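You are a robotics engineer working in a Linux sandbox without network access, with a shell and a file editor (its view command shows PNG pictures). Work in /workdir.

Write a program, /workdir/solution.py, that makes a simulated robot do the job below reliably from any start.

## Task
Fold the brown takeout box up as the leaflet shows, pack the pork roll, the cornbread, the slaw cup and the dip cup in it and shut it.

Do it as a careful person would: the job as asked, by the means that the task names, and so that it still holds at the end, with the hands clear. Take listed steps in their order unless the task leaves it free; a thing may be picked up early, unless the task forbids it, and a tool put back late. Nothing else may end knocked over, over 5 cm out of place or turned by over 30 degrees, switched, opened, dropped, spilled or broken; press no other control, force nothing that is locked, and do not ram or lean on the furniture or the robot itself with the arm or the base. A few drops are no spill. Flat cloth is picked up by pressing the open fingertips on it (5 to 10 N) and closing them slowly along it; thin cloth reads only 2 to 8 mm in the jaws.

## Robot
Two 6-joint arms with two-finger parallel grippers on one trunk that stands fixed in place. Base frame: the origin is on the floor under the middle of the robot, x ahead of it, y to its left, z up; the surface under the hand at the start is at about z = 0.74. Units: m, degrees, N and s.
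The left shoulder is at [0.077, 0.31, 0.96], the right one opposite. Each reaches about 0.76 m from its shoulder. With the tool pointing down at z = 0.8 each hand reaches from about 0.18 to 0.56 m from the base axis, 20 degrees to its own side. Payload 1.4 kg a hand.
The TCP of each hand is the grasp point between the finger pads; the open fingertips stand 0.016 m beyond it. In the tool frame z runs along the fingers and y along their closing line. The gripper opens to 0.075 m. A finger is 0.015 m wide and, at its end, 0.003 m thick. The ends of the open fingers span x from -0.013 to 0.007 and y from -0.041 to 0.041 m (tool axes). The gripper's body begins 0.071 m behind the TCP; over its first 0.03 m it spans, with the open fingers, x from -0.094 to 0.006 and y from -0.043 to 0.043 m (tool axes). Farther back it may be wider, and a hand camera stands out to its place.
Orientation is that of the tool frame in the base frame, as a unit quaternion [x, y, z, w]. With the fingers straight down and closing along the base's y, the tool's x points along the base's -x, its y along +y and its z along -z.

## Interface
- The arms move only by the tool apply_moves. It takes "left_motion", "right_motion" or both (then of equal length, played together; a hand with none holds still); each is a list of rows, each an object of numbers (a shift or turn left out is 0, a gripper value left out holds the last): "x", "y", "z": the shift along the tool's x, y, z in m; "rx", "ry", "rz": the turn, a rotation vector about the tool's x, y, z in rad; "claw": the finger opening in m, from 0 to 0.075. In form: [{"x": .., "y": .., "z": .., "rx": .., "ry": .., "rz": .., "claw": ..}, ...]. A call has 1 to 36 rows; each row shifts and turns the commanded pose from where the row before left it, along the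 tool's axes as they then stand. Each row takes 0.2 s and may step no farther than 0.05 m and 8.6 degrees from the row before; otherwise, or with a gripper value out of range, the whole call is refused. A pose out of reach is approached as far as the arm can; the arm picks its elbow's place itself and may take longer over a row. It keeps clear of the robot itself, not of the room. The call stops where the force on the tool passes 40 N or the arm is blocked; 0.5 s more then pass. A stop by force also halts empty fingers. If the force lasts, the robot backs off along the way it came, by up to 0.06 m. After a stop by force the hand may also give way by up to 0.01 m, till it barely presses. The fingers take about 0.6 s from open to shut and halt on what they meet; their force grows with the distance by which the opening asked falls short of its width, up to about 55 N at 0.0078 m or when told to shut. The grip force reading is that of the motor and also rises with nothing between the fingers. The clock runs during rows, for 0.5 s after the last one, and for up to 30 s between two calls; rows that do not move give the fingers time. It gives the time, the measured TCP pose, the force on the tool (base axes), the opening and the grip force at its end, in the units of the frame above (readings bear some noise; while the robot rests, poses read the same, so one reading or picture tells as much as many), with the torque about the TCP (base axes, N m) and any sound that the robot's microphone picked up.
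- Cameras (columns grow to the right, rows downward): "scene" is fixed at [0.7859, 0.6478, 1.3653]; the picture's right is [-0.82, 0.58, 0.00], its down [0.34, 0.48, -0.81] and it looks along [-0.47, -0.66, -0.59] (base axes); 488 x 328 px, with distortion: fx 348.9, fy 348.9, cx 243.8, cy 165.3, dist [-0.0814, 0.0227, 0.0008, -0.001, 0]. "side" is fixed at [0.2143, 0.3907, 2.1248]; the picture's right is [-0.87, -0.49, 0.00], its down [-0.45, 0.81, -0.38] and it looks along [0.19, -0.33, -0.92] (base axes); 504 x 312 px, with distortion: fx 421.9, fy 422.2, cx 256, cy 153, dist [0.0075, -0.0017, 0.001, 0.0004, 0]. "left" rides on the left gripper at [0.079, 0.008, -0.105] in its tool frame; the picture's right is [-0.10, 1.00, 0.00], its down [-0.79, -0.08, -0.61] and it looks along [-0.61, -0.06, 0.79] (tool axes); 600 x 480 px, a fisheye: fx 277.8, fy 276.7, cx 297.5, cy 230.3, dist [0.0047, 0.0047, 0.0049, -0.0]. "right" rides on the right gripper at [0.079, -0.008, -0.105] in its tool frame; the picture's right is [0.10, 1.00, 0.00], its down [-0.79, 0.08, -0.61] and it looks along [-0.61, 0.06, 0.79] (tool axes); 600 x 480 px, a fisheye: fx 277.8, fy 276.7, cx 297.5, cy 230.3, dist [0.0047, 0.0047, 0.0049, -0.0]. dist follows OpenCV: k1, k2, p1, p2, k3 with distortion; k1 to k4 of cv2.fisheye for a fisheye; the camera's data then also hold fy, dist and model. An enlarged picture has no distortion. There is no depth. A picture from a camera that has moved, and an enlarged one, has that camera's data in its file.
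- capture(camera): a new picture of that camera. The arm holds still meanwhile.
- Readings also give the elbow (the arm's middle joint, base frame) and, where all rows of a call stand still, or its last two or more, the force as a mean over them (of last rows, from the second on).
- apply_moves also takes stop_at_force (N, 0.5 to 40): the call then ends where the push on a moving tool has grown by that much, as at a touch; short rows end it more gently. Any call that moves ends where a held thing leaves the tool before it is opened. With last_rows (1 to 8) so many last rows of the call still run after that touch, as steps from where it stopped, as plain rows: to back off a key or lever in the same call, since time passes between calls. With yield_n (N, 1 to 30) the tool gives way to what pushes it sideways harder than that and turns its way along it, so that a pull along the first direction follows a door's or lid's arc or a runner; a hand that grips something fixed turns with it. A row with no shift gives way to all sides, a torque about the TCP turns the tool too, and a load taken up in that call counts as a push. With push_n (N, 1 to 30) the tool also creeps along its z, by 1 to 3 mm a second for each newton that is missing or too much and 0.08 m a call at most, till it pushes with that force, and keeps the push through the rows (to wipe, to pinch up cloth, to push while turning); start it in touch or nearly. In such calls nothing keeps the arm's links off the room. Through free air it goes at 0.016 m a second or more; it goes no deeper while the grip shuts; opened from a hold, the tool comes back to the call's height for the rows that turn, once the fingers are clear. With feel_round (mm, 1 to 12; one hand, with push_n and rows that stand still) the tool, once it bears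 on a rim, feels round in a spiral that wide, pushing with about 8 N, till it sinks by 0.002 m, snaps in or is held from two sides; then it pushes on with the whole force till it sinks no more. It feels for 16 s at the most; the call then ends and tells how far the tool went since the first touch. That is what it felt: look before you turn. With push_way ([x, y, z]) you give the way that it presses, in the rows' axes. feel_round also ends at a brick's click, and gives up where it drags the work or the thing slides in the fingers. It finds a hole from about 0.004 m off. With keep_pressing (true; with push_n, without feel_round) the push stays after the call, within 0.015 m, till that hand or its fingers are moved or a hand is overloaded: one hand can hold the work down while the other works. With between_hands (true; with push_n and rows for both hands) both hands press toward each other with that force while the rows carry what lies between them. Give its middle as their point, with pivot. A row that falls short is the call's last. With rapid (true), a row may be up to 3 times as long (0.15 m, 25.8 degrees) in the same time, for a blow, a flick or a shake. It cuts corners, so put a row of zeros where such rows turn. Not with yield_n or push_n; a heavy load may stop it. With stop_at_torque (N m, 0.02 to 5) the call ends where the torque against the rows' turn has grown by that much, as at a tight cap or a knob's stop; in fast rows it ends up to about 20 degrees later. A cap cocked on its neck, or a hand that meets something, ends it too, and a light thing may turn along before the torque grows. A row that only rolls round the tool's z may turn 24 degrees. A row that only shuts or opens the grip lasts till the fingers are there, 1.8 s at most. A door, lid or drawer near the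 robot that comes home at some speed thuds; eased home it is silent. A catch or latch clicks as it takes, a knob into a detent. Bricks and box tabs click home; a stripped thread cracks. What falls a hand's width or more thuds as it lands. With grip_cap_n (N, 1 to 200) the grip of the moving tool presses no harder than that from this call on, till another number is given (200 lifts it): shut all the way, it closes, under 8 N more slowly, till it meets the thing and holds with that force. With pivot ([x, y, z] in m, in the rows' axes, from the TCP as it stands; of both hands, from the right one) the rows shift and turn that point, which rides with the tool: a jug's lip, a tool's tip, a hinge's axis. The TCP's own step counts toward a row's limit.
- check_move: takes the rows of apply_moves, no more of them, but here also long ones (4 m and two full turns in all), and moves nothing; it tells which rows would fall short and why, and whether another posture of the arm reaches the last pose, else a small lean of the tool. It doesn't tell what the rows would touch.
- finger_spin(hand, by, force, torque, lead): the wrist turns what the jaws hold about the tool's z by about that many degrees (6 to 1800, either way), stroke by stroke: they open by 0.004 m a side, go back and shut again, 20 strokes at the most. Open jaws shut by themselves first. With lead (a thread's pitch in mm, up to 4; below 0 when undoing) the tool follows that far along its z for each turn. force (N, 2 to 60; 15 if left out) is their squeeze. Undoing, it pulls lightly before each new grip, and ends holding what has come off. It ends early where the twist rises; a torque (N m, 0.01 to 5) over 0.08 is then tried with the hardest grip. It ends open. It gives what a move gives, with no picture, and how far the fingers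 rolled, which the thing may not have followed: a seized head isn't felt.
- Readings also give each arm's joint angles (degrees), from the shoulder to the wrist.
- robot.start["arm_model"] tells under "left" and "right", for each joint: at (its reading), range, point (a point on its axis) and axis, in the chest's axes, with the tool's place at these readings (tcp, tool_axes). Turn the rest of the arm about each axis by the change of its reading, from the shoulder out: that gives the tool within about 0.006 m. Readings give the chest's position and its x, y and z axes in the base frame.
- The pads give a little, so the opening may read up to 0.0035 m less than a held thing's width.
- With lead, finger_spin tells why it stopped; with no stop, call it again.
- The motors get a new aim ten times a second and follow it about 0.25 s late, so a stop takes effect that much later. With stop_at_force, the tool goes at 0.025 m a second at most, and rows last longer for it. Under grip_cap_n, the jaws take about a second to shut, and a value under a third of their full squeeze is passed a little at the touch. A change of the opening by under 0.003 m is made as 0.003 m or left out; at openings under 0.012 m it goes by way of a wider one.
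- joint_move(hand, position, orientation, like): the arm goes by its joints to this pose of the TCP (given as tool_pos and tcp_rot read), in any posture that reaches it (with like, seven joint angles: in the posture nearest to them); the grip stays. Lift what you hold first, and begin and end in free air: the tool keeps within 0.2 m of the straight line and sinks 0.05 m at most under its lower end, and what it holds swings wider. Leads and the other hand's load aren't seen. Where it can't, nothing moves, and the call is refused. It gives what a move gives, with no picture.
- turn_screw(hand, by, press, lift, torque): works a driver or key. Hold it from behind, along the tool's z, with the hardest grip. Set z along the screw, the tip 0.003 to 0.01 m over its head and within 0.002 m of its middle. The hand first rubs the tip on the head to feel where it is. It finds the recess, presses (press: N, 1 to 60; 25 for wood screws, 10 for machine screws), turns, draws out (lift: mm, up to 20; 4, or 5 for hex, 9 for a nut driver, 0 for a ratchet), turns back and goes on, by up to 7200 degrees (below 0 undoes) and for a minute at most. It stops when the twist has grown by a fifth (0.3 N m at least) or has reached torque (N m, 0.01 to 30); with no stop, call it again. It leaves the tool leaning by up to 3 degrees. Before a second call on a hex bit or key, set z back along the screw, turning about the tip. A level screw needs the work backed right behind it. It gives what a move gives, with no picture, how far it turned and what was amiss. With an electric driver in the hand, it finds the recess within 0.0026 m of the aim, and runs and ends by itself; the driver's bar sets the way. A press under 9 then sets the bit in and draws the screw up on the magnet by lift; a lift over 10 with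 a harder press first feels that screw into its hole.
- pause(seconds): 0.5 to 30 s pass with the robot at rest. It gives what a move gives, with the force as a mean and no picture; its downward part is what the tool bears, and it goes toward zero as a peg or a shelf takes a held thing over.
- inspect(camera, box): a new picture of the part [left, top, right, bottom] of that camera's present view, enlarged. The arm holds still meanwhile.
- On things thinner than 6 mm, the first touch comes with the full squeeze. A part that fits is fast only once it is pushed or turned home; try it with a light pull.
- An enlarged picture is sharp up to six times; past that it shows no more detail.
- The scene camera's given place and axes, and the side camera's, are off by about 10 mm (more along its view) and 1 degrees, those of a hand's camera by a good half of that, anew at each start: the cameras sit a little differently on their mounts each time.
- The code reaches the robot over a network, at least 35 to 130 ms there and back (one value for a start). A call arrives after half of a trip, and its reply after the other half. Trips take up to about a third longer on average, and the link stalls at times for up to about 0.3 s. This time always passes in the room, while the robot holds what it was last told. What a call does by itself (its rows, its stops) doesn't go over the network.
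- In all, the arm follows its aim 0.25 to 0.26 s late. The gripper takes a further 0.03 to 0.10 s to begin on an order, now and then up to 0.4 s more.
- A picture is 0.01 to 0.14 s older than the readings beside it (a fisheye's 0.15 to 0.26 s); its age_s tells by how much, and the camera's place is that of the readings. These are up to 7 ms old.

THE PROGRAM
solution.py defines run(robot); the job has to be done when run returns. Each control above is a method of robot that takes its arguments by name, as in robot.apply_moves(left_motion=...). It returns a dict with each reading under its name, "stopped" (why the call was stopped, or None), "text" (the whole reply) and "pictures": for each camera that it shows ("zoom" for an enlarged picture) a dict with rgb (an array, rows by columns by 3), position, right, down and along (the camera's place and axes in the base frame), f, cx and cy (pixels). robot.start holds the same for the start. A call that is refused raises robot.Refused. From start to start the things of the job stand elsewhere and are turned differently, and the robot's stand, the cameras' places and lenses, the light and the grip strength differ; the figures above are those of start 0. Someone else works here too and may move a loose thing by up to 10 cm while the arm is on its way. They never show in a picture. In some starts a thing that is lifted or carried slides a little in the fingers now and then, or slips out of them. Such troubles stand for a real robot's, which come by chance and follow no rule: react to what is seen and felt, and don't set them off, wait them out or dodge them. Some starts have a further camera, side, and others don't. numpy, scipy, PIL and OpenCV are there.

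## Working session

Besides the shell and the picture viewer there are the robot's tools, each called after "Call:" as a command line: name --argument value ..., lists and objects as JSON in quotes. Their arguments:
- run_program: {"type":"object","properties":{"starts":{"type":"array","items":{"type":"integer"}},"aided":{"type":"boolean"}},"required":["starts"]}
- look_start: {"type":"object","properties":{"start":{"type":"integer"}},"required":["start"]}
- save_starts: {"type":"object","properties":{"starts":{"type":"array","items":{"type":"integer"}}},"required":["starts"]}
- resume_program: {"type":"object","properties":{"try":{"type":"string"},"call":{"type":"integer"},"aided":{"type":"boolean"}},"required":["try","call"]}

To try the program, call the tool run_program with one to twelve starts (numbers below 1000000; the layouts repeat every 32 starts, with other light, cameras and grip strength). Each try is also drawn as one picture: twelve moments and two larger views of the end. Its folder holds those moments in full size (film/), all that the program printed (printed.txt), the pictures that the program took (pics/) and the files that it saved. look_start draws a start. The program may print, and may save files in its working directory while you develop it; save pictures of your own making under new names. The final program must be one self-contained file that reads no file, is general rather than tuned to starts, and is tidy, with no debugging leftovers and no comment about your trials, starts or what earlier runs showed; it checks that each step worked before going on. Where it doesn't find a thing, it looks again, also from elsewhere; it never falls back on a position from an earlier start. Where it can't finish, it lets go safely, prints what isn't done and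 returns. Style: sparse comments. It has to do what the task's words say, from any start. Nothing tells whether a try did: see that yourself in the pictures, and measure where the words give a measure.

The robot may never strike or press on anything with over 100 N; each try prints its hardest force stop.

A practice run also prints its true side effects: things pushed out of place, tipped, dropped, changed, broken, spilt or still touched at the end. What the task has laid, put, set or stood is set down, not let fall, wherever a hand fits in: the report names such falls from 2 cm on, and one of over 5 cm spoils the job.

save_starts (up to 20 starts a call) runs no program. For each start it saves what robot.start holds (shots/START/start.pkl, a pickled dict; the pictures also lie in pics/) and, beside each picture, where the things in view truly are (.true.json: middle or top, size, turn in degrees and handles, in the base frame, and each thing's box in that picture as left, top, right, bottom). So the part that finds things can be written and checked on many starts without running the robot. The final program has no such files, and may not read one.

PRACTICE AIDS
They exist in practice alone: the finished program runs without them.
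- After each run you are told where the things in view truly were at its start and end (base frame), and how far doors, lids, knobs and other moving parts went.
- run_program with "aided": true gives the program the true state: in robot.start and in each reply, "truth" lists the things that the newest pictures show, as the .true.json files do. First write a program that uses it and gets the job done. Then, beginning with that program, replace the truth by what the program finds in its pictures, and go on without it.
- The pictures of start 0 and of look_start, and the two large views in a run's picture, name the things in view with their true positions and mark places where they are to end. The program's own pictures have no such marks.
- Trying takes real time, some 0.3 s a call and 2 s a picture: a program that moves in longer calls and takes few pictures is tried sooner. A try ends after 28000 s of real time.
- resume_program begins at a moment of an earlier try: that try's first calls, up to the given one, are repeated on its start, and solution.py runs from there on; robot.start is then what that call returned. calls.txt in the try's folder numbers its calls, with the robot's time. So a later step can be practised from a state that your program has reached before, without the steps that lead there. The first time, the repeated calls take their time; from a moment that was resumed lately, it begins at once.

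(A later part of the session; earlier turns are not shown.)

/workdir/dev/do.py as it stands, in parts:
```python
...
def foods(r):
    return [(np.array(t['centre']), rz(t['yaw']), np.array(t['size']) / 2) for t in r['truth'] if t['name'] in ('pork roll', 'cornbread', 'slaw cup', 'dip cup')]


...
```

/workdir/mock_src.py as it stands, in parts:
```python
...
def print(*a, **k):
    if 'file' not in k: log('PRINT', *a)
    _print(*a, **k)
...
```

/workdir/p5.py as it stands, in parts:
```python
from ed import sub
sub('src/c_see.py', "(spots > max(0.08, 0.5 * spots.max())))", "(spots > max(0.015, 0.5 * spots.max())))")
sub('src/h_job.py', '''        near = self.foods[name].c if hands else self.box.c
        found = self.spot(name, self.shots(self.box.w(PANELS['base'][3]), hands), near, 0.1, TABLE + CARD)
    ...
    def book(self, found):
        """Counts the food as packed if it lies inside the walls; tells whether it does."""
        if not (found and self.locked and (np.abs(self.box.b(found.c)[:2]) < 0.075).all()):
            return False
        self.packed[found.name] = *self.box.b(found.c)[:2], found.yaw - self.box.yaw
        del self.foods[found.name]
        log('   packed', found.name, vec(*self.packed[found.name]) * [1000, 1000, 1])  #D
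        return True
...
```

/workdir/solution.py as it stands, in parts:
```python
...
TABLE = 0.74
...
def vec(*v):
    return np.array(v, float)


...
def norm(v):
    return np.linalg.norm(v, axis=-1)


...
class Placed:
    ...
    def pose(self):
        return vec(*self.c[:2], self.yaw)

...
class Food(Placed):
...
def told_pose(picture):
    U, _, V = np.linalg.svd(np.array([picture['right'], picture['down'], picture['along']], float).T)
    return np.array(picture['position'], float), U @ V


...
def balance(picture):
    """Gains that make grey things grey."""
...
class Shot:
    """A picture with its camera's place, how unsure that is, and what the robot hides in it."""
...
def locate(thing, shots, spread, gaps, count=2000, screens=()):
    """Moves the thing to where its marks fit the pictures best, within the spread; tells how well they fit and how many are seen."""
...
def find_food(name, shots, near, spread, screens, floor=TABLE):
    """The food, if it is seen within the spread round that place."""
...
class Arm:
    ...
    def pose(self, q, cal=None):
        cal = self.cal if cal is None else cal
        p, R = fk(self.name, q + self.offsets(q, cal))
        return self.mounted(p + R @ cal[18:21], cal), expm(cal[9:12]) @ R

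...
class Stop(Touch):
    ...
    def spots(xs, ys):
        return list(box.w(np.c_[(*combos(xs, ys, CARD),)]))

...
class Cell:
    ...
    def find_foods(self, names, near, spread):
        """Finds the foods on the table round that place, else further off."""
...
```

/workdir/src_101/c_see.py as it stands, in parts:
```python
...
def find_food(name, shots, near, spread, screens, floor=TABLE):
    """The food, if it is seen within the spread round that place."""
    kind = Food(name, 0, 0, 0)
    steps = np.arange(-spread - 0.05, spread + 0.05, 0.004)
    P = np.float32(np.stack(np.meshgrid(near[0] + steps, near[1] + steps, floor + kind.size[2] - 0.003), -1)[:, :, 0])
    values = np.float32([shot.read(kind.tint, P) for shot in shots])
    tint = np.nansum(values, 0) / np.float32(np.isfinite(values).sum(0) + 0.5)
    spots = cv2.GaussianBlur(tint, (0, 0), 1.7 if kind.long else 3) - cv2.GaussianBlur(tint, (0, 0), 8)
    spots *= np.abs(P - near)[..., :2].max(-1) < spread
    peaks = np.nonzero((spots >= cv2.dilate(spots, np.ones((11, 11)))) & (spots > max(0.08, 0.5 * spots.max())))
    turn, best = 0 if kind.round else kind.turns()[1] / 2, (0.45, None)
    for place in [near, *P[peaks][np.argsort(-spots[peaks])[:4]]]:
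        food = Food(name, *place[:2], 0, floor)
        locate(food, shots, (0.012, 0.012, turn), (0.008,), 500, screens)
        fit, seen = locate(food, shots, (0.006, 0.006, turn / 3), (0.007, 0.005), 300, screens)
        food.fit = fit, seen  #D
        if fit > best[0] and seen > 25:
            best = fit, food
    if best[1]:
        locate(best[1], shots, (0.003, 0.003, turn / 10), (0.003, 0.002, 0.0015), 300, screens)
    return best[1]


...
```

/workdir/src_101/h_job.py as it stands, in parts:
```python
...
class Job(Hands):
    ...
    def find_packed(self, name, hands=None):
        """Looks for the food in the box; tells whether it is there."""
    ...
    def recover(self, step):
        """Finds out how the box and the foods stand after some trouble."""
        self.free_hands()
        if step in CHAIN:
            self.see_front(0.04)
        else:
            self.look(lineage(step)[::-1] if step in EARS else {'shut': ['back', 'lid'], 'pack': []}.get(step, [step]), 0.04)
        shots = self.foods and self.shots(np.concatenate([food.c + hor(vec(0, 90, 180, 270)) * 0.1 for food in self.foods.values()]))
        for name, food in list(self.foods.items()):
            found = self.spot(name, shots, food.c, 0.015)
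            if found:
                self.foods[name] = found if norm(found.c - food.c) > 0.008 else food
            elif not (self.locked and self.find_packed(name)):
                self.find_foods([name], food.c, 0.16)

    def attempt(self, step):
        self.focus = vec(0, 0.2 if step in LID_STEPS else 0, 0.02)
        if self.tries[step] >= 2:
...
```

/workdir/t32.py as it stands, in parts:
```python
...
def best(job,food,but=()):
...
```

View /workdir/runs/101_start209/film.png

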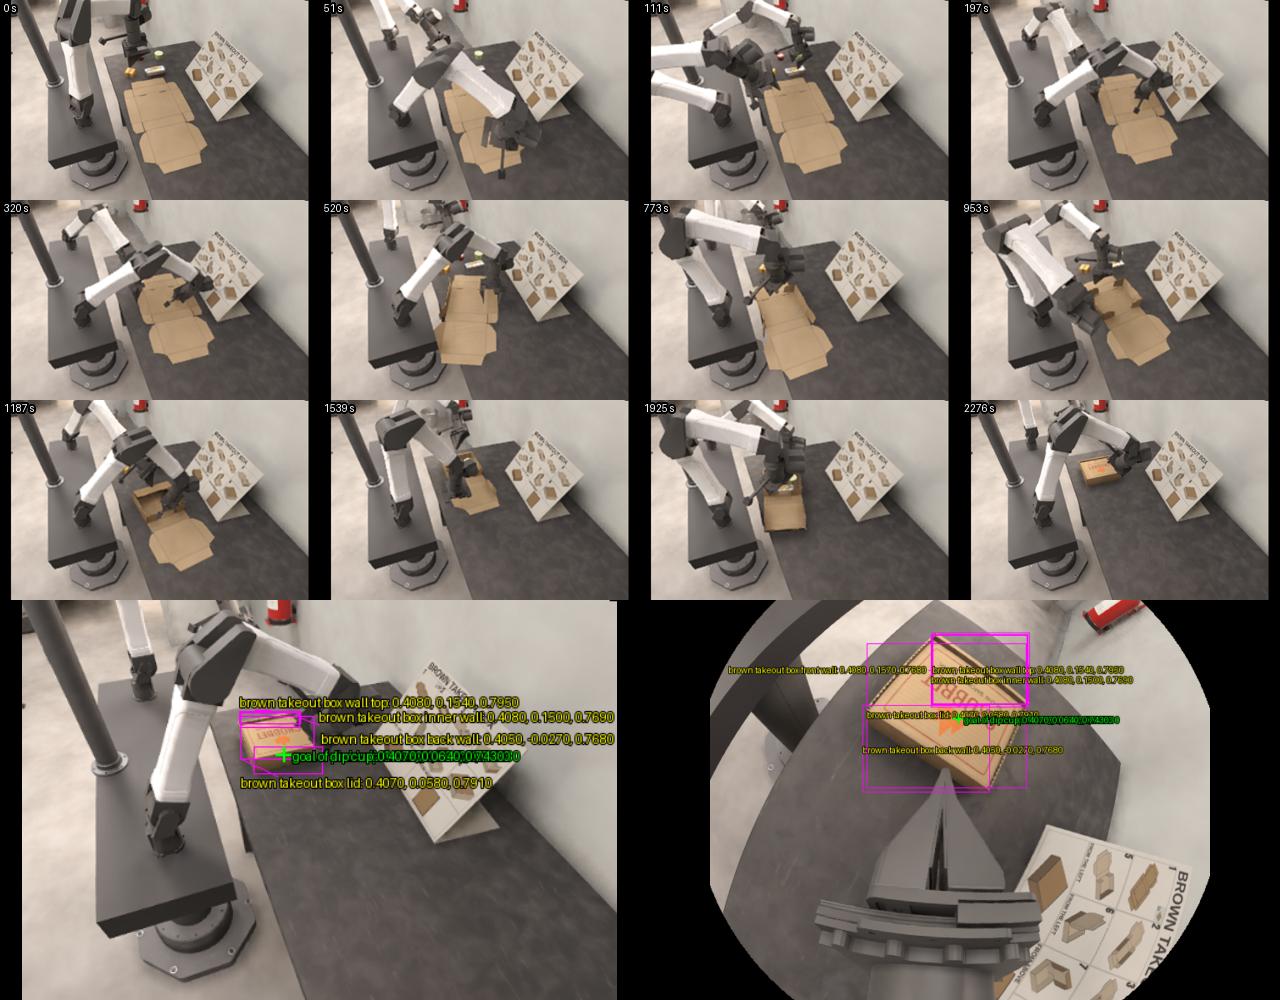

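```bash
cd /workdir; python3 p5.py; python3 - <<'E'
from ed import sub
sub('src/h_job.py', '''            if found:
                self.foods[name] = found if norm(found.c - food.c) > 0.008 else food
            elif''', '''            if found:
                self.foods[name] = found if norm(found.c - food.c) > 0.008 else food
                self.book(found)
            elif''')
E
./build.py final; cp solution.py cand.py; cp final_101.py solution.py; python3 lint.py | tail -3
cat > t_203b.py <<'E'
import sys, json, os, numpy as np
from PIL import Image
import importlib.util
def load(f):
    sp=importlib.util.spec_from_file_location('S',f); S=importlib.util.module_from_spec(sp); sp.loader.exec_module(S); return S
d='runs/101_start203/pics/'
def pic(n):
    p=json.load(open(d+n+'.json')); p['rgb']=np.array(Image.open(d+n+'.png').convert('RGB')); return p
for f in ('final_101.py','cand.py'):
    S=load(f); g={k:S.balance(pic('000_'+k)) for k in ('scene','side','left','right')}
    for base in (75,83,91,99):
        shots=[]
        for i,(n,k) in enumerate((('zoom','scene'),('zoom','side'),('right','right'),('left','left'))):
            p=pic('%03d_%s'%(base+i,n)); sh=S.Shot(p,S.told_pose(p),(0.01,0.02),g[k],(np.array([[0,0,-5.]]),np.array([0.01])),S.TRUNK)
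            c=S.Food('cornbread',0.679,0.088,0); fit,seen=S.locate(c,[sh],(0.04,0.04,45),(0.008,0.007,0.005),1500)
            if fit>0.45: sh.eye=sh.eye+[0.679-c.c[0],0.088-c.c[1],0]; shots.append(sh)
        for sub in (shots,shots[:2]):
            r=S.find_food('cornbread',sub,S.vec(0.58,0.21,S.TABLE),0.36,[]); print(f,base,len(sub),r and r.pose.round(3))
E
python3 t_203b.py; python3 - <<'E'
import os,re
from PIL import Image
d='/workdir/runs/101_start204/pics/'
L=sorted([f for f in os.listdir(d) if f.endswith('png')],key=lambda f:int(f.split('_')[0]))
L=[f for f in L if int(f.split('_')[0])>1000]
print(L)
Z=L[-100:][::3][:36]
from PIL import ImageDraw
M=Image.new('RGB',(6*330,6*250))
for i,f in enumerate(Z):
    im=Image.open(d+f).convert('RGB').resize((330,250)); ImageDraw.Draw(im).text((3,3),f,fill='red'); M.paste(im,(i%6*330,i//6*250))
M.save('/workdir/m.png')
E
```

```text
2762 lines
unused ['name', 'rim_of', 'sides_of']
unused methods []
unused attrs set()
final_101.py 75 4 [ 0.679  0.087 24.103]
final_101.py 75 2 None
final_101.py 83 4 [ 0.678  0.086 21.04 ]
final_101.py 83 2 [ 0.681  0.088 22.41 ]
final_101.py 91 4 None
final_101.py 91 2 None
final_101.py 99 3 [  0.68    0.09  -50.414]
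final_101.py 99 2 [ 0.681  0.091 21.502]
cand.py 75 4 [ 0.679  0.087 24.103]
cand.py 75 2 None
cand.py 83 4 [ 0.678  0.086 21.04 ]
cand.py 83 2 [ 0.681  0.088 22.41 ]
cand.py 91 4 None
cand.py 91 2 None
cand.py 99 3 [  0.68    0.09  -50.414]
cand.py 99 2 [ 0.681  0.091 21.502]
['1009_zoom.png', '1010_zoom.png', '1011_right.png', '1014_right.png', '1021_left.png', '1050_zoom.png', '1051_zoom.png', '1052_right.png', '1053_left.png', '1056_right.png', '1072_zoom.png', '1073_zoom.png', '1074_right.png', '1078_left.png', '1084_right.png', '1106_zoom.png', '1107_zoom.png', '1108_right.png', '1109_left.png', '1112_left.png', '1124_zoom.png', '1125_zoom.png', '1126_right.png', '1127_left.png', '1130_left.png', '1136_right.png', '1154_zoom.png', '1155_zoom.png', '1156_right.png', '1157_left.png', '1160_right.png', '1175_left.png', '1176_zoom.png', '1177_zoom.png', '1184_zoom.png', '1185_zoom.png', '1186_right.png', '1187_left.png', '1190_right.png', '1202_left.png', '1238_zoom.png', '1239_zoom.png', '1240_right.png', '1241_left.png', '1244_left.png', '1258_zoom.png', '1259_zoom.png', '1260_right.png', '1261_left.png', '1264_right.png', '1274_left.png', '1275_zoom.png', '1276_zoom.png', '1283_zoom.png', '1284_zoom.png', '1285_right.png', '1286_left.png', '1289_left.png', '1302_zoom.png', '1303_zoom.png', '1304_right.png', '1305_left.png', '1308_right.png', '1322_left.png', '1323_zoom.png', '1324_zoom.png', '1331_zoom.png', '1332_zoom.png', '1333_right.png', '1334_left.png', '1337_left.png', '1350_zoom.png', '1351_zoom.png', '1352_right.png', '1353_left.png', '1357_right.png', '1371_left.png', '1372_zoom.png', '1373_zoom.png', '1380_zoom.png', '1381_zoom.png', '1382_right.png', '1383_left.png', '1386_left.png', '1398_zoom.png', '1399_zoom.png', '1400_right.png', '1401_left.png', '1404_right.png',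 '1419_left.png', '1420_zoom.png', '1421_zoom.png', '1428_zoom.png', '1429_zoom.png', '1430_right.png', '1431_left.png']
```

View /workdir/m.png

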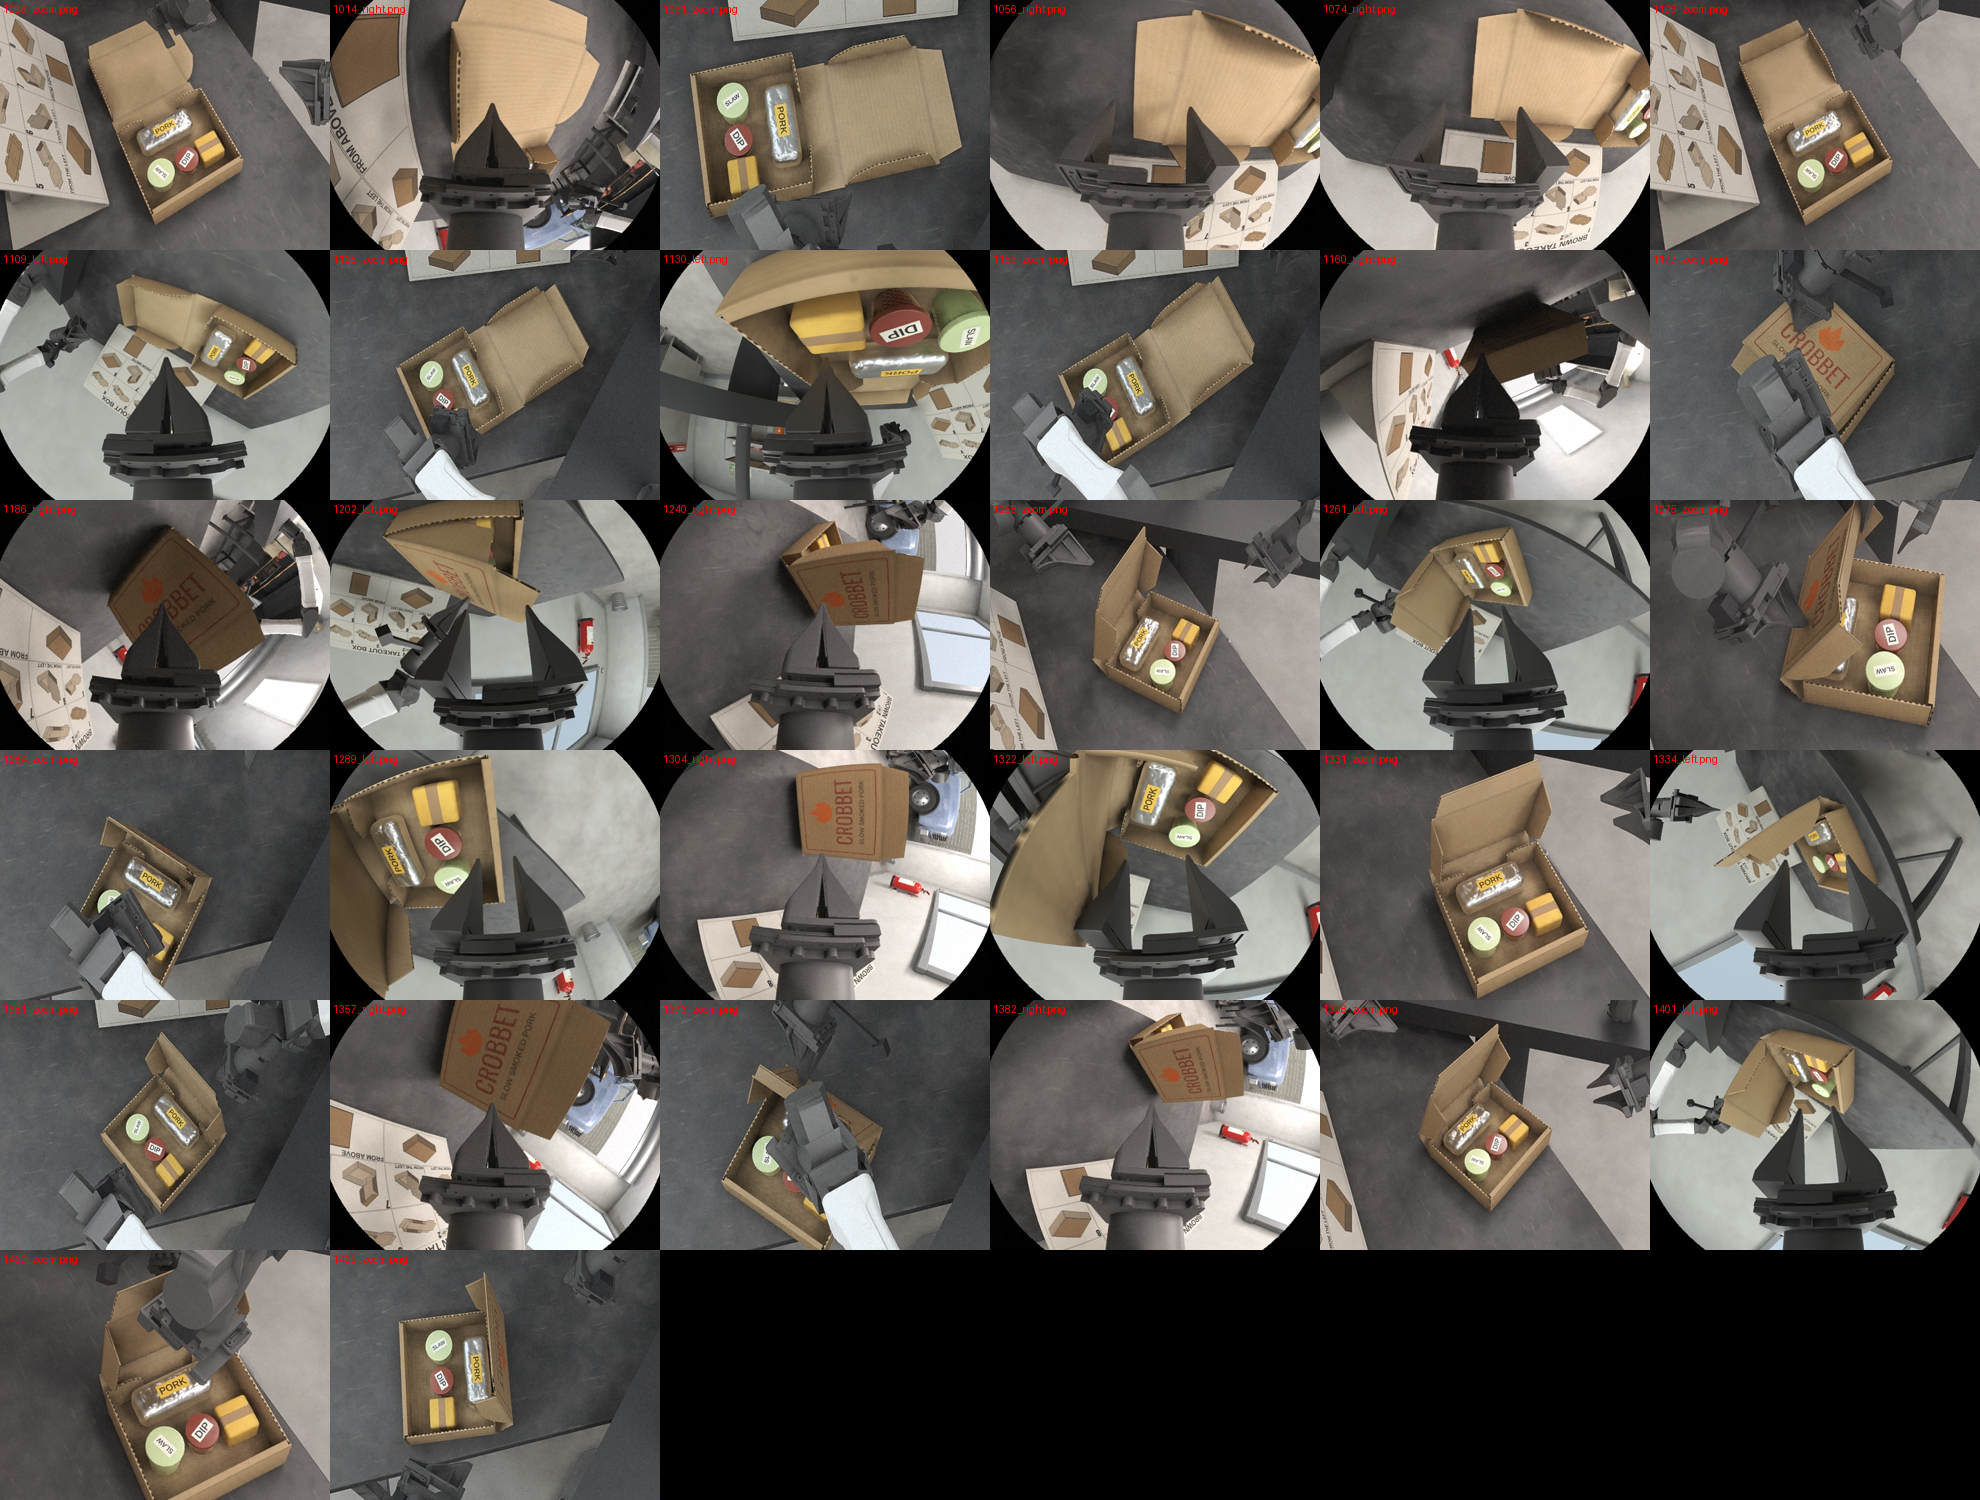

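```bash
cd /workdir; python3 - <<'E'
from ed import sub
sub('src/c_see.py', "(spots > max(0.015, 0.5 * spots.max())))", "(spots > max(0.04, 0.5 * spots.max())))")
sub('src/c_see.py', '''    for place in [near, *P[peaks][np.argsort(-spots[peaks])[:4]]]:
        food = Food(name, *place[:2], 0, floor)
        locate(food, shots, (0.012, 0.012, turn), (0.008,), 500, screens)
''', '''    places = P[peaks][np.argsort(-spots[peaks])[:4]]
    for place, within, count in [(place, 0.012, 500) for place in (near, *places)] + [(place, 0.04, 4000) for place in places if spread > 0.1]:
        if within > 0.012 and best[1]:
            break
        food = Food(name, *place[:2], 0, floor)
        locate(food, shots, (within, within, turn), (0.008,), count, screens)
''')
E
./build.py final; cp solution.py cand.py; cp final_101.py solution.py; sed -i "s/('final_101.py','cand.py')/('cand.py',)/" t_203b.py; python3 t_203b.py
```

```text
2765 lines
cand.py 75 4 [ 0.679  0.087 24.103]
cand.py 75 2 [ 0.68   0.087 22.699]
cand.py 83 4 [ 0.679  0.087 17.806]
cand.py 83 2 [ 0.681  0.088 22.768]
cand.py 91 4 [ 0.68   0.088 28.221]
cand.py 91 2 [ 0.681  0.088 22.228]
cand.py 99 3 [ 0.678  0.087 20.595]
cand.py 99 2 [  0.675   0.089 -37.91 ]
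```

```bash
cd /workdir; python3 - <<'E'
from ed import sub
sub('src/h_job.py', '''                self.book(found)
            elif not (self.locked and self.find_packed(name)):
                self.find_foods([name], food.c, 0.16)
''', '''            elif not (self.locked and self.find_packed(name)):
                self.find_foods([name], food.c, 0.16)
            if food.floor > TABLE and name in self.foods and norm((self.foods[name].c - food.c)[:2]) < 0.015:
                self.book(self.foods[name])
''')
sub('src/c_see.py', "(spots > max(0.04, 0.5 * spots.max())))", "(spots > max(0.08, 0.5 * spots.max())))")
sub('src/c_see.py', '''    places = P[peaks][np.argsort(-spots[peaks])[:4]]
    for place, within, count in [(place, 0.012, 500) for place in (near, *places)] + [(place, 0.04, 4000) for place in places if spread > 0.1]:
''', '''    places = P[peaks][np.argsort(-spots[peaks])[:4]]
    searches = [(place, 0.012, 500) for place in (near, *places)] + [(place, 0.04, 4000) for place in places if spread > 0.1]
    for place, within, count in searches:
''')
E
./build.py final; cp solution.py cand.py; python3 lint.py | tail -3; diff final_101.py solution.py; grep -n "def stations" -A8 src/e_plan.py; sed -n 48,53p src/g_hands.py; python3 t_203b.py; cp solution.py final_102.py; (timeout 300 python3 mock.py 19 > mock102.txt 2>&1 &)
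```

```text
2767 lines
unused ['name', 'rim_of', 'sides_of']
unused methods []
unused attrs set()
816c816,820
<     for place in [near, *P[peaks][np.argsort(-spots[peaks])[:4]]]:
---
>     places = P[peaks][np.argsort(-spots[peaks])[:4]]
>     searches = [(place, 0.012, 500) for place in (near, *places)] + [(place, 0.04, 4000) for place in places if spread > 0.1]
>     for place, within, count in searches:
>         if within > 0.012 and best[1]:
>             break
818c822
<         locate(food, shots, (0.012, 0.012, turn), (0.008,), 500, screens)
---
>         locate(food, shots, (within, within, turn), (0.008,), count, screens)
2675,2680c2679,2683
<         near = self.foods[name].c if hands else self.box.c
<         found = self.spot(name, self.shots(self.box.w(PANELS['base'][3]), hands), near, 0.1, TABLE + CARD)
<         if found and (np.abs(self.box.b(found.c)[:2]) < 0.075).all():
<             self.packed[name] = *self.box.b(found.c)[:2], found.yaw - self.box.yaw
<             del self.foods[name]
<         elif hands:
---
>         shots, last = self.shots(self.box.w(PANELS['base'][3]), hands), self.foods[name].c
>         for near, spread in [(last, 0.1), (last, 0.015)] if hands else [(self.box.c, 0.1)]:
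>             if self.book(self.spot(name, shots, near, spread, TABLE + CARD)):
>                 return True
>         if hands:
2682c2685,2693
<         return name in self.packed
---
>         return False
> 
>     def book(self, found):
>         """Counts the food as packed if it lies inside the walls; tells whether it does."""
>         if not (found and self.locked and (np.abs(self.box.b(found.c)[:2]) < 0.075).all()):
>             return False
>         self.packed[found.name] = *self.box.b(found.c)[:2], found.yaw - self.box.yaw
>         del self.foods[found.name]
>         return True
2722a2734,2735
>             if food.floor > TABLE and name in self.foods and norm((self.foods[name].c - food.c)[:2]) < 0.015:
>                 self.book(self.foods[name])
562:def stations(food, goal, turn):
563-    """The food at short steps along its way."""
564-    shares = np.linspace(0, 1, 3 + int(norm(goal.c - food.c) / 0.025))
565-    return [Food(food.name, *(food.c + (goal.c - food.c) * share)[:2], food.yaw + turn * share) for share in shares]
566-
567-
568-def heights(arm, stops, tip, R, box, things):
569-    """How high the food is carried at each stop: low, but high from before the first thing in its way till after the last."""
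570-    q = arm.joints(np.array([at.w(tip) for at in stops]) + UP * LOW, np.array([at.R for at in stops]) @ R)

    @property
    def locked(self):
        return self.box.angles['top'] == LOCKED['top']

    @property
cand.py 75 4 [ 0.679  0.087 24.103]
cand.py 75 2 [ 0.68   0.087 22.699]
cand.py 83 4 [ 0.679  0.087 17.806]
cand.py 83 2 [ 0.681  0.088 22.768]
cand.py 91 4 [ 0.68   0.088 28.221]
cand.py 91 2 [ 0.681  0.088 22.228]
cand.py 99 3 [ 0.678  0.087 20.595]
cand.py 99 2 [  0.675   0.089 -37.91 ]
```

```bash
cd /workdir; python3 - <<'E'
from ed import sub
sub('src/h_job.py', "if not (found and self.locked and (np.abs", "if not (found and (np.abs")
E
./build.py final; python3 -m py_compile solution.py && cp solution.py final_102.py
```

```text
2767 lines
```

Call:
run_program --starts '[203,205]'

```text
start 203: the program ran to its end; ended at 1577 s after 1109 calls; force stops 2, the hardest at 40 N; side effects: none; picture: runs/102_start203/film.png
truly, at the start (base frame, m): brown takeout box middle [0.361, -0.073, 0.741], turned 149.0 degrees; pork roll middle [0.545, 0.143, 0.759], turned 61.0 degrees; brown takeout box inside top [0.36, -0.074, 0.743], turned 149.0 degrees; cornbread middle [0.679, 0.088, 0.757], turned -158.0 degrees; slaw cup middle [0.654, 0.297, 0.76], turned -58.0 degrees; dip cup middle [0.584, 0.016, 0.756], turned 61.0 degrees; brown takeout box right front ear middle [0.312, 0.094, 0.741], turned to -0.0 degrees (shut 90.0, open 0.0); brown takeout box right back ear middle [0.191, -0.108, 0.741], turned to 0.0 degrees (shut 90.0, open 0.0); brown takeout box right side middle [0.251, -0.007, 0.741], turned to 0.0 degrees (shut 90.0, open 0.0); brown takeout box back wall middle [0.301, -0.175, 0.741], turned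 to -0.0 degrees (shut 90.0, open 0.0); brown takeout box right lid wing middle [0.14, -0.214, 0.741], turned to 0.0 degrees (shut 90.0, open 0.0); brown takeout box inner wall middle [0.452, 0.079, 0.741], turned to -0.0 degrees (shut 90.0, open 0.0); brown takeout box wall top middle [0.437, 0.054, 0.741], turned to -0.0 degrees (shut 90.0, open 0.0); brown takeout box lid middle [0.243, -0.272, 0.741], turned to 0.0 degrees (shut 90.0, open 0.0); brown takeout box front wall middle [0.422, 0.029, 0.741], turned to -0.0 degrees (shut 90.0, open 0.0); brown takeout box left back ear middle [0.411, -0.24, 0.741], turned to 0.0 degrees (shut 90.0, open 0.0)
truly, at the end (base frame, m): brown takeout box middle [0.477, 0.105, 0.741], turned 167.0 degrees; pork roll middle [0.465, 0.046, 0.762], turned -13.0 degrees; brown takeout box inside top [0.477, 0.104, 0.743], turned 167.0 degrees; cornbread middle [0.432, 0.14, 0.76], turned 166.0 degrees; slaw cup middle [0.544, 0.11, 0.763], turned -72.0 degrees; dip cup middle [0.486, 0.123, 0.759], turned 63.0 degrees; brown takeout box right front ear middle [0.427, 0.208, 0.768], turned to 89.6 degrees (shut 90.0, open 0.0); brown takeout box wall top middle [0.498, 0.191, 0.795], turned to 81.0 degrees (shut 90.0, open 0.0); brown takeout box back wall middle [0.455, 0.015, 0.768], turned to 87.8 degrees (shut 90.0, open 0.0); brown takeout box right back ear middle [0.386, 0.036, 0.768], turned to 89.5 degrees (shut 90.0, open 0.0); brown takeout box front wall middle [0.499, 0.195, 0.768], turned to 89.5 degrees (shut 90.0, open 0.0); brown takeout box inner wall middle [0.497, 0.188, 0.77], turned to 98.2 degrees (shut 90.0, open 0.0); brown takeout box lid flap middle [0.496, 0.183, 0.766], turned to 85.4 degrees (shut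 90.0, open 0.0); brown takeout box left back ear middle [0.527, 0.003, 0.768], turned to 89.8 degrees (shut 90.0, open 0.0); brown takeout box right side middle [0.378, 0.129, 0.768], turned to 89.7 degrees (shut 90.0, open 0.0); brown takeout box right lid wing middle [0.383, 0.123, 0.77], turned to 92.9 degrees (shut 90.0, open 0.0)
truly, parts that move: brown takeout box right front ear turns from 90 (shut) to 0 (open) degrees: -0 at the start, -73.9 to 164.8 on the way, 89.6 at the end; brown takeout box right back ear turns from 90 (shut) to 0 (open) degrees: 0 at the start, -73.8 to 150.9 on the way, 89.5 at the end; brown takeout box right side turns from 90 (shut) to 0 (open) degrees: 0 at the start, 0 to 159.9 on the way, 89.7 at the end; brown takeout box back wall turns from 90 (shut) to 0 (open) degrees: -0 at the start, -0.6 to 90.5 on the way, 87.8 at the end; brown takeout box right lid wing turns from 90 (shut) to 0 (open) degrees: 0 at the start, 0 to 166.4 on the way, 92.9 at the end; brown takeout box inner wall turns from 90 (shut) to 0 (open) degrees: -0 at the start, -0.4 to 108.7 on the way, 98.2 at the end; brown takeout box wall top turns from 90 (shut) to 0 (open) degrees: -0 at the start, -0 to 98.1 on the way, 81 at the end; brown takeout box lid turns from 90 (shut) to 0 (open) degrees: 0 at the start, -2 to 94.4 on the way, 94.4 at the end
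Trouble at the step "near back ear": the left arm was held up (stopped in row 2 (left hand): the force on the tool passed its limit at 40 N (the readings are from after the stop); the commanded pose is now the measured one)

start 205: the program ran to its end; ended at 1496 s after 1129 calls; force stops 1, the hardest at 40 N; side effects: none; picture: runs/102_start205/film.png
truly, at the start (base frame, m): brown takeout box middle [0.377, -0.191, 0.741], turned 163.0 degrees; pork roll middle [0.382, 0.208, 0.759], turned -75.0 degrees; brown takeout box inside top [0.376, -0.193, 0.743], turned 163.0 degrees; cornbread middle [0.304, 0.086, 0.757], turned -40.0 degrees; slaw cup middle [0.593, 0.108, 0.76], turned -60.0 degrees; dip cup middle [0.645, 0.248, 0.756], turned 37.0 degrees; brown takeout box right side middle [0.254, -0.153, 0.741], turned to 0.0 degrees (shut 90.0, open 0.0); brown takeout box front wall middle [0.412, -0.078, 0.741], turned to -0.0 degrees (shut 90.0, open 0.0); brown takeout box back wall middle [0.342, -0.304, 0.741], turned to -0.0 degrees (shut 90.0, open 0.0); brown takeout box wall top middle [0.421, -0.05, 0.741], turned to -0.0 degrees (shut 90.0, open 0.0); brown takeout box right front ear middle [0.289, -0.041, 0.741], turned to -0.0 degrees (shut 90.0, open 0.0); brown takeout box left side middle [0.499, -0.229, 0.741], turned to 0.0 degrees (shut 90.0, open 0.0); brown takeout box right back ear middle [0.22, -0.266, 0.741], turned to 0.0 degrees (shut 90.0, open 0.0); brown takeout box inner wall middle [0.429, -0.022, 0.741], turned to -0.0 degrees (shut 90.0, open 0.0); brown takeout box left front ear middle [0.534, -0.117, 0.741], turned to -0.0 degrees (shut 90.0, open 0.0); brown takeout box left back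 ear middle [0.464, -0.342, 0.741], turned to 0.0 degrees (shut 90.0, open 0.0)
truly, at the end (base frame, m): brown takeout box middle [0.393, 0.07, 0.741], turned 165.0 degrees; pork roll middle [0.375, 0.015, 0.762], turned -16.0 degrees; cornbread middle [0.338, 0.111, 0.76], turned -104.0 degrees; slaw cup middle [0.457, 0.072, 0.763], turned -91.0 degrees; dip cup middle [0.398, 0.088, 0.759], turned -7.0 degrees; brown takeout box wall top middle [0.416, 0.156, 0.795], turned to 80.6 degrees (shut 90.0, open 0.0); brown takeout box right front ear middle [0.346, 0.175, 0.768], turned to 89.6 degrees (shut 90.0, open 0.0); brown takeout box back wall middle [0.369, -0.019, 0.768], turned to 87.8 degrees (shut 90.0, open 0.0); brown takeout box front wall middle [0.417, 0.159, 0.768], turned to 89.6 degrees (shut 90.0, open 0.0); brown takeout box inner wall middle [0.415, 0.152, 0.77], turned to 98.6 degrees (shut 90.0, open 0.0); brown takeout box lid flap middle [0.414, 0.148, 0.766], turned to 85.3 degrees (shut 90.0, open 0.0); brown takeout box right back ear middle [0.3, 0.004, 0.768], turned to 89.5 degrees (shut 90.0, open 0.0); brown takeout box left back ear middle [0.439, -0.034, 0.768], turned to 89.5 degrees (shut 90.0, open 0.0); brown takeout box right side middle [0.295, 0.097, 0.768], turned to 89.8 degrees (shut 90.0, open 0.0); brown takeout box lid middle [0.391, 0.064, 0.791], turned to 94.4 degrees (shut 90.0, open 0.0); brown takeout box right lid wing middle [0.3, 0.091, 0.77], turned to 96.8 degrees (shut 90.0, open 0.0)
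truly, parts that move: brown takeout box right side turns from 90 (shut) to 0 (open) degrees: 0 at the start, 0 to 151.5 on the way, 89.8 at the end; brown takeout box front wall turns from 90 (shut) to 0 (open) degrees: -0 at the start, -0.6 to 90.7 on the way, 89.6 at the end; brown takeout box back wall turns from 90 (shut) to 0 (open) degrees: -0 at the start, -0.5 to 90.5 on the way, 87.8 at the end; brown takeout box wall top turns from 90 (shut) to 0 (open) degrees: -0 at the start, -0.8 to 97.4 on the way, 80.6 at the end; brown takeout box right front ear turns from 90 (shut) to 0 (open) degrees: -0 at the start, -45.5 to 163.8 on the way, 89.6 at the end; brown takeout box left side turns from 90 (shut) to 0 (open) degrees: 0 at the start, 0 to 158.1 on the way, 89.7 at the end; brown takeout box right back ear turns from 90 (shut) to 0 (open) degrees: 0 at the start, -45.5 to 157 on the way, 89.5 at the end; brown takeout box inner wall turns from 90 (shut) to 0 (open) degrees: -0 at the start, -0.3 to 109.6 on the way, 98.6 at the end
Trouble at the step "near": the left arm was held up (stopped in row 3 (left hand): the force on the tool passed its limit at 40 N (the readings are from after the stop); the commanded pose is now the measured one)
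Trouble at the step "pack": the slaw cup is not to be seen in the box
```

```bash
cd /workdir; cmp solution.py final_102.py && echo same; tail -5 mock102.txt | cut -c1-200; cat runs/102_start203/printed.txt runs/102_start205/printed.txt | cut -c1-160; grep -nE "#D|log\(|note\(|open\(|truth" solution.py | head
```

```text
same
19 ok t 815 calls 501 cpu 115 S:pork D238 near H84 far H89 ffe H171 nfe fbe H20 nbe inner top H146 P:pork P:corn P:slaw P:dip  pack fw H89 nw flap H45 back shut
Trouble at the step "near back ear": the left arm was held up (stopped in row 2 (left hand): the force on the tool passed its limit at 40 N (the readings are fr
Trouble at the step "near": the left arm was held up (stopped in row 3 (left hand): the force on the tool passed its limit at 40 N (the readings are from after 
Trouble at the step "pack": the slaw cup is not to be seen in the box
579:    cast = np.log(rgb[(rgb.min(1) > 25) & (rgb.max(1) < 240)])
633:    'light': lambda r, g, b: np.log(r + g + b + 30),
726:        shown = (shot.read('light', P - N * 0.006) > np.log(130)) & np.isfinite(shot.read('card', P + N * 0.006))
```

View /workdir/runs/102_start203/film.png

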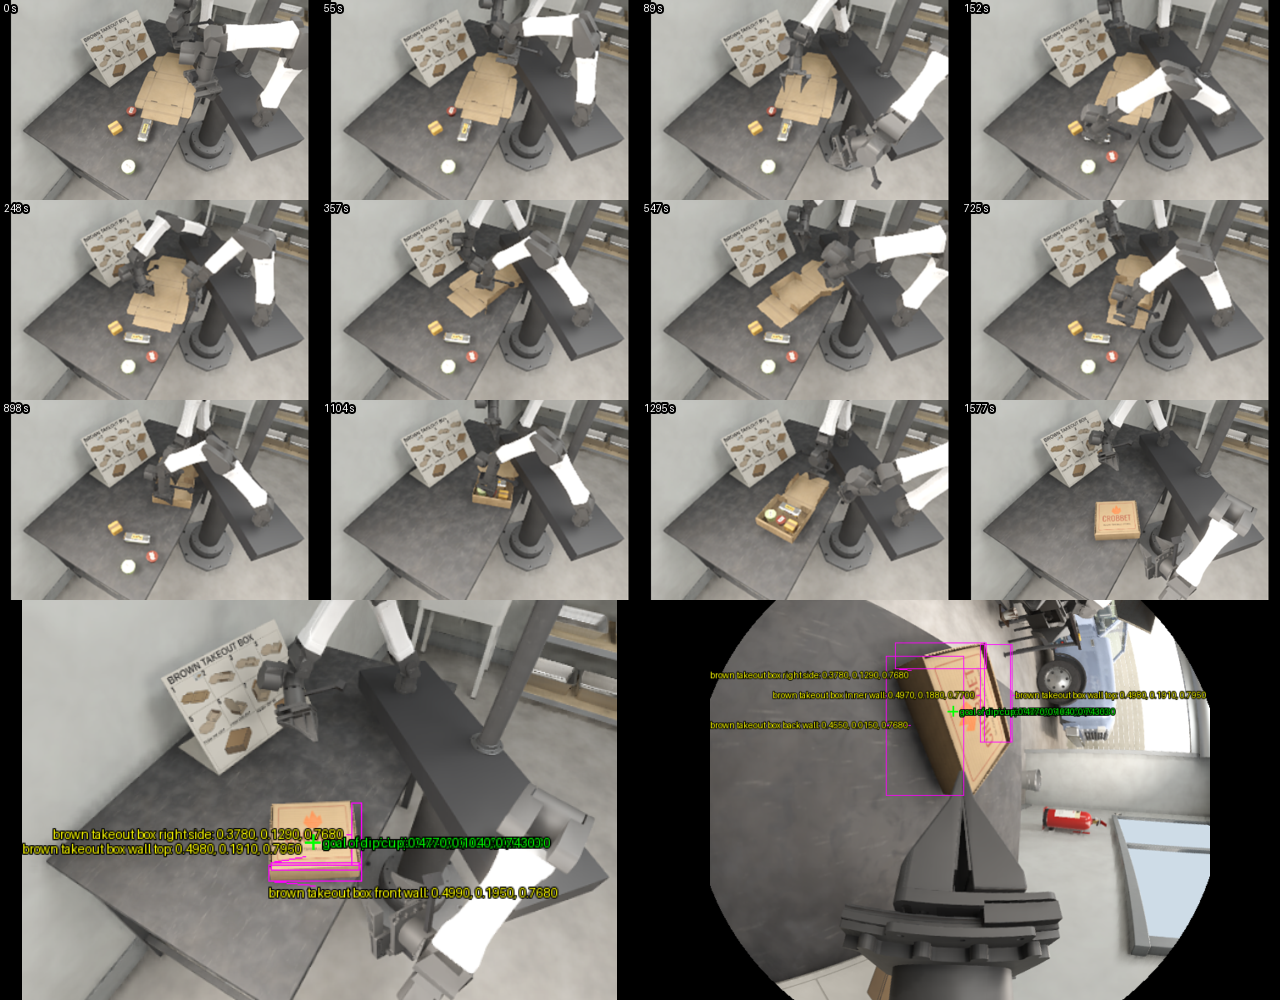

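View /workdir/runs/102_start205/film.png

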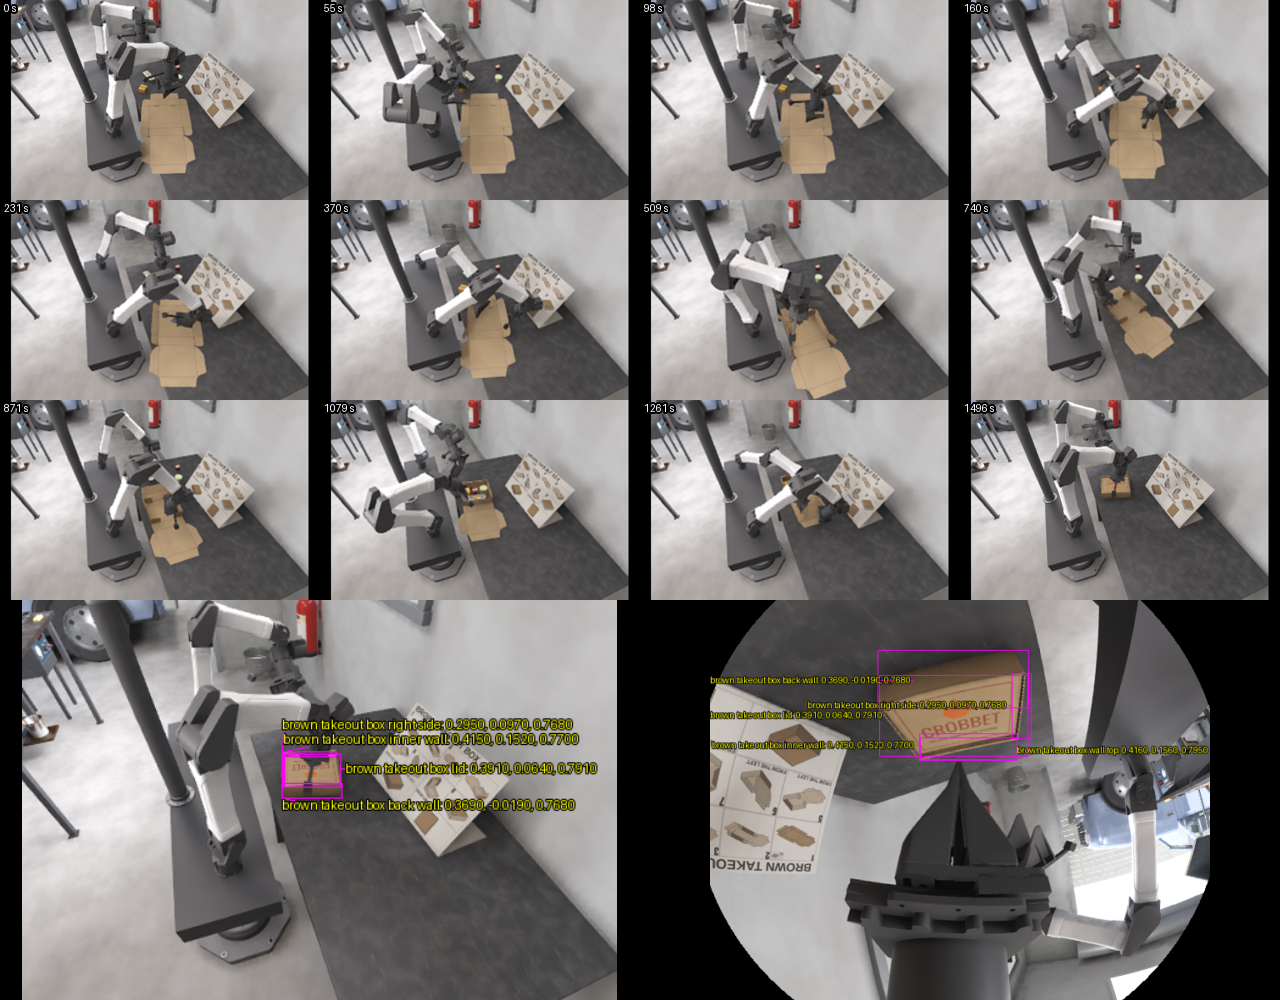

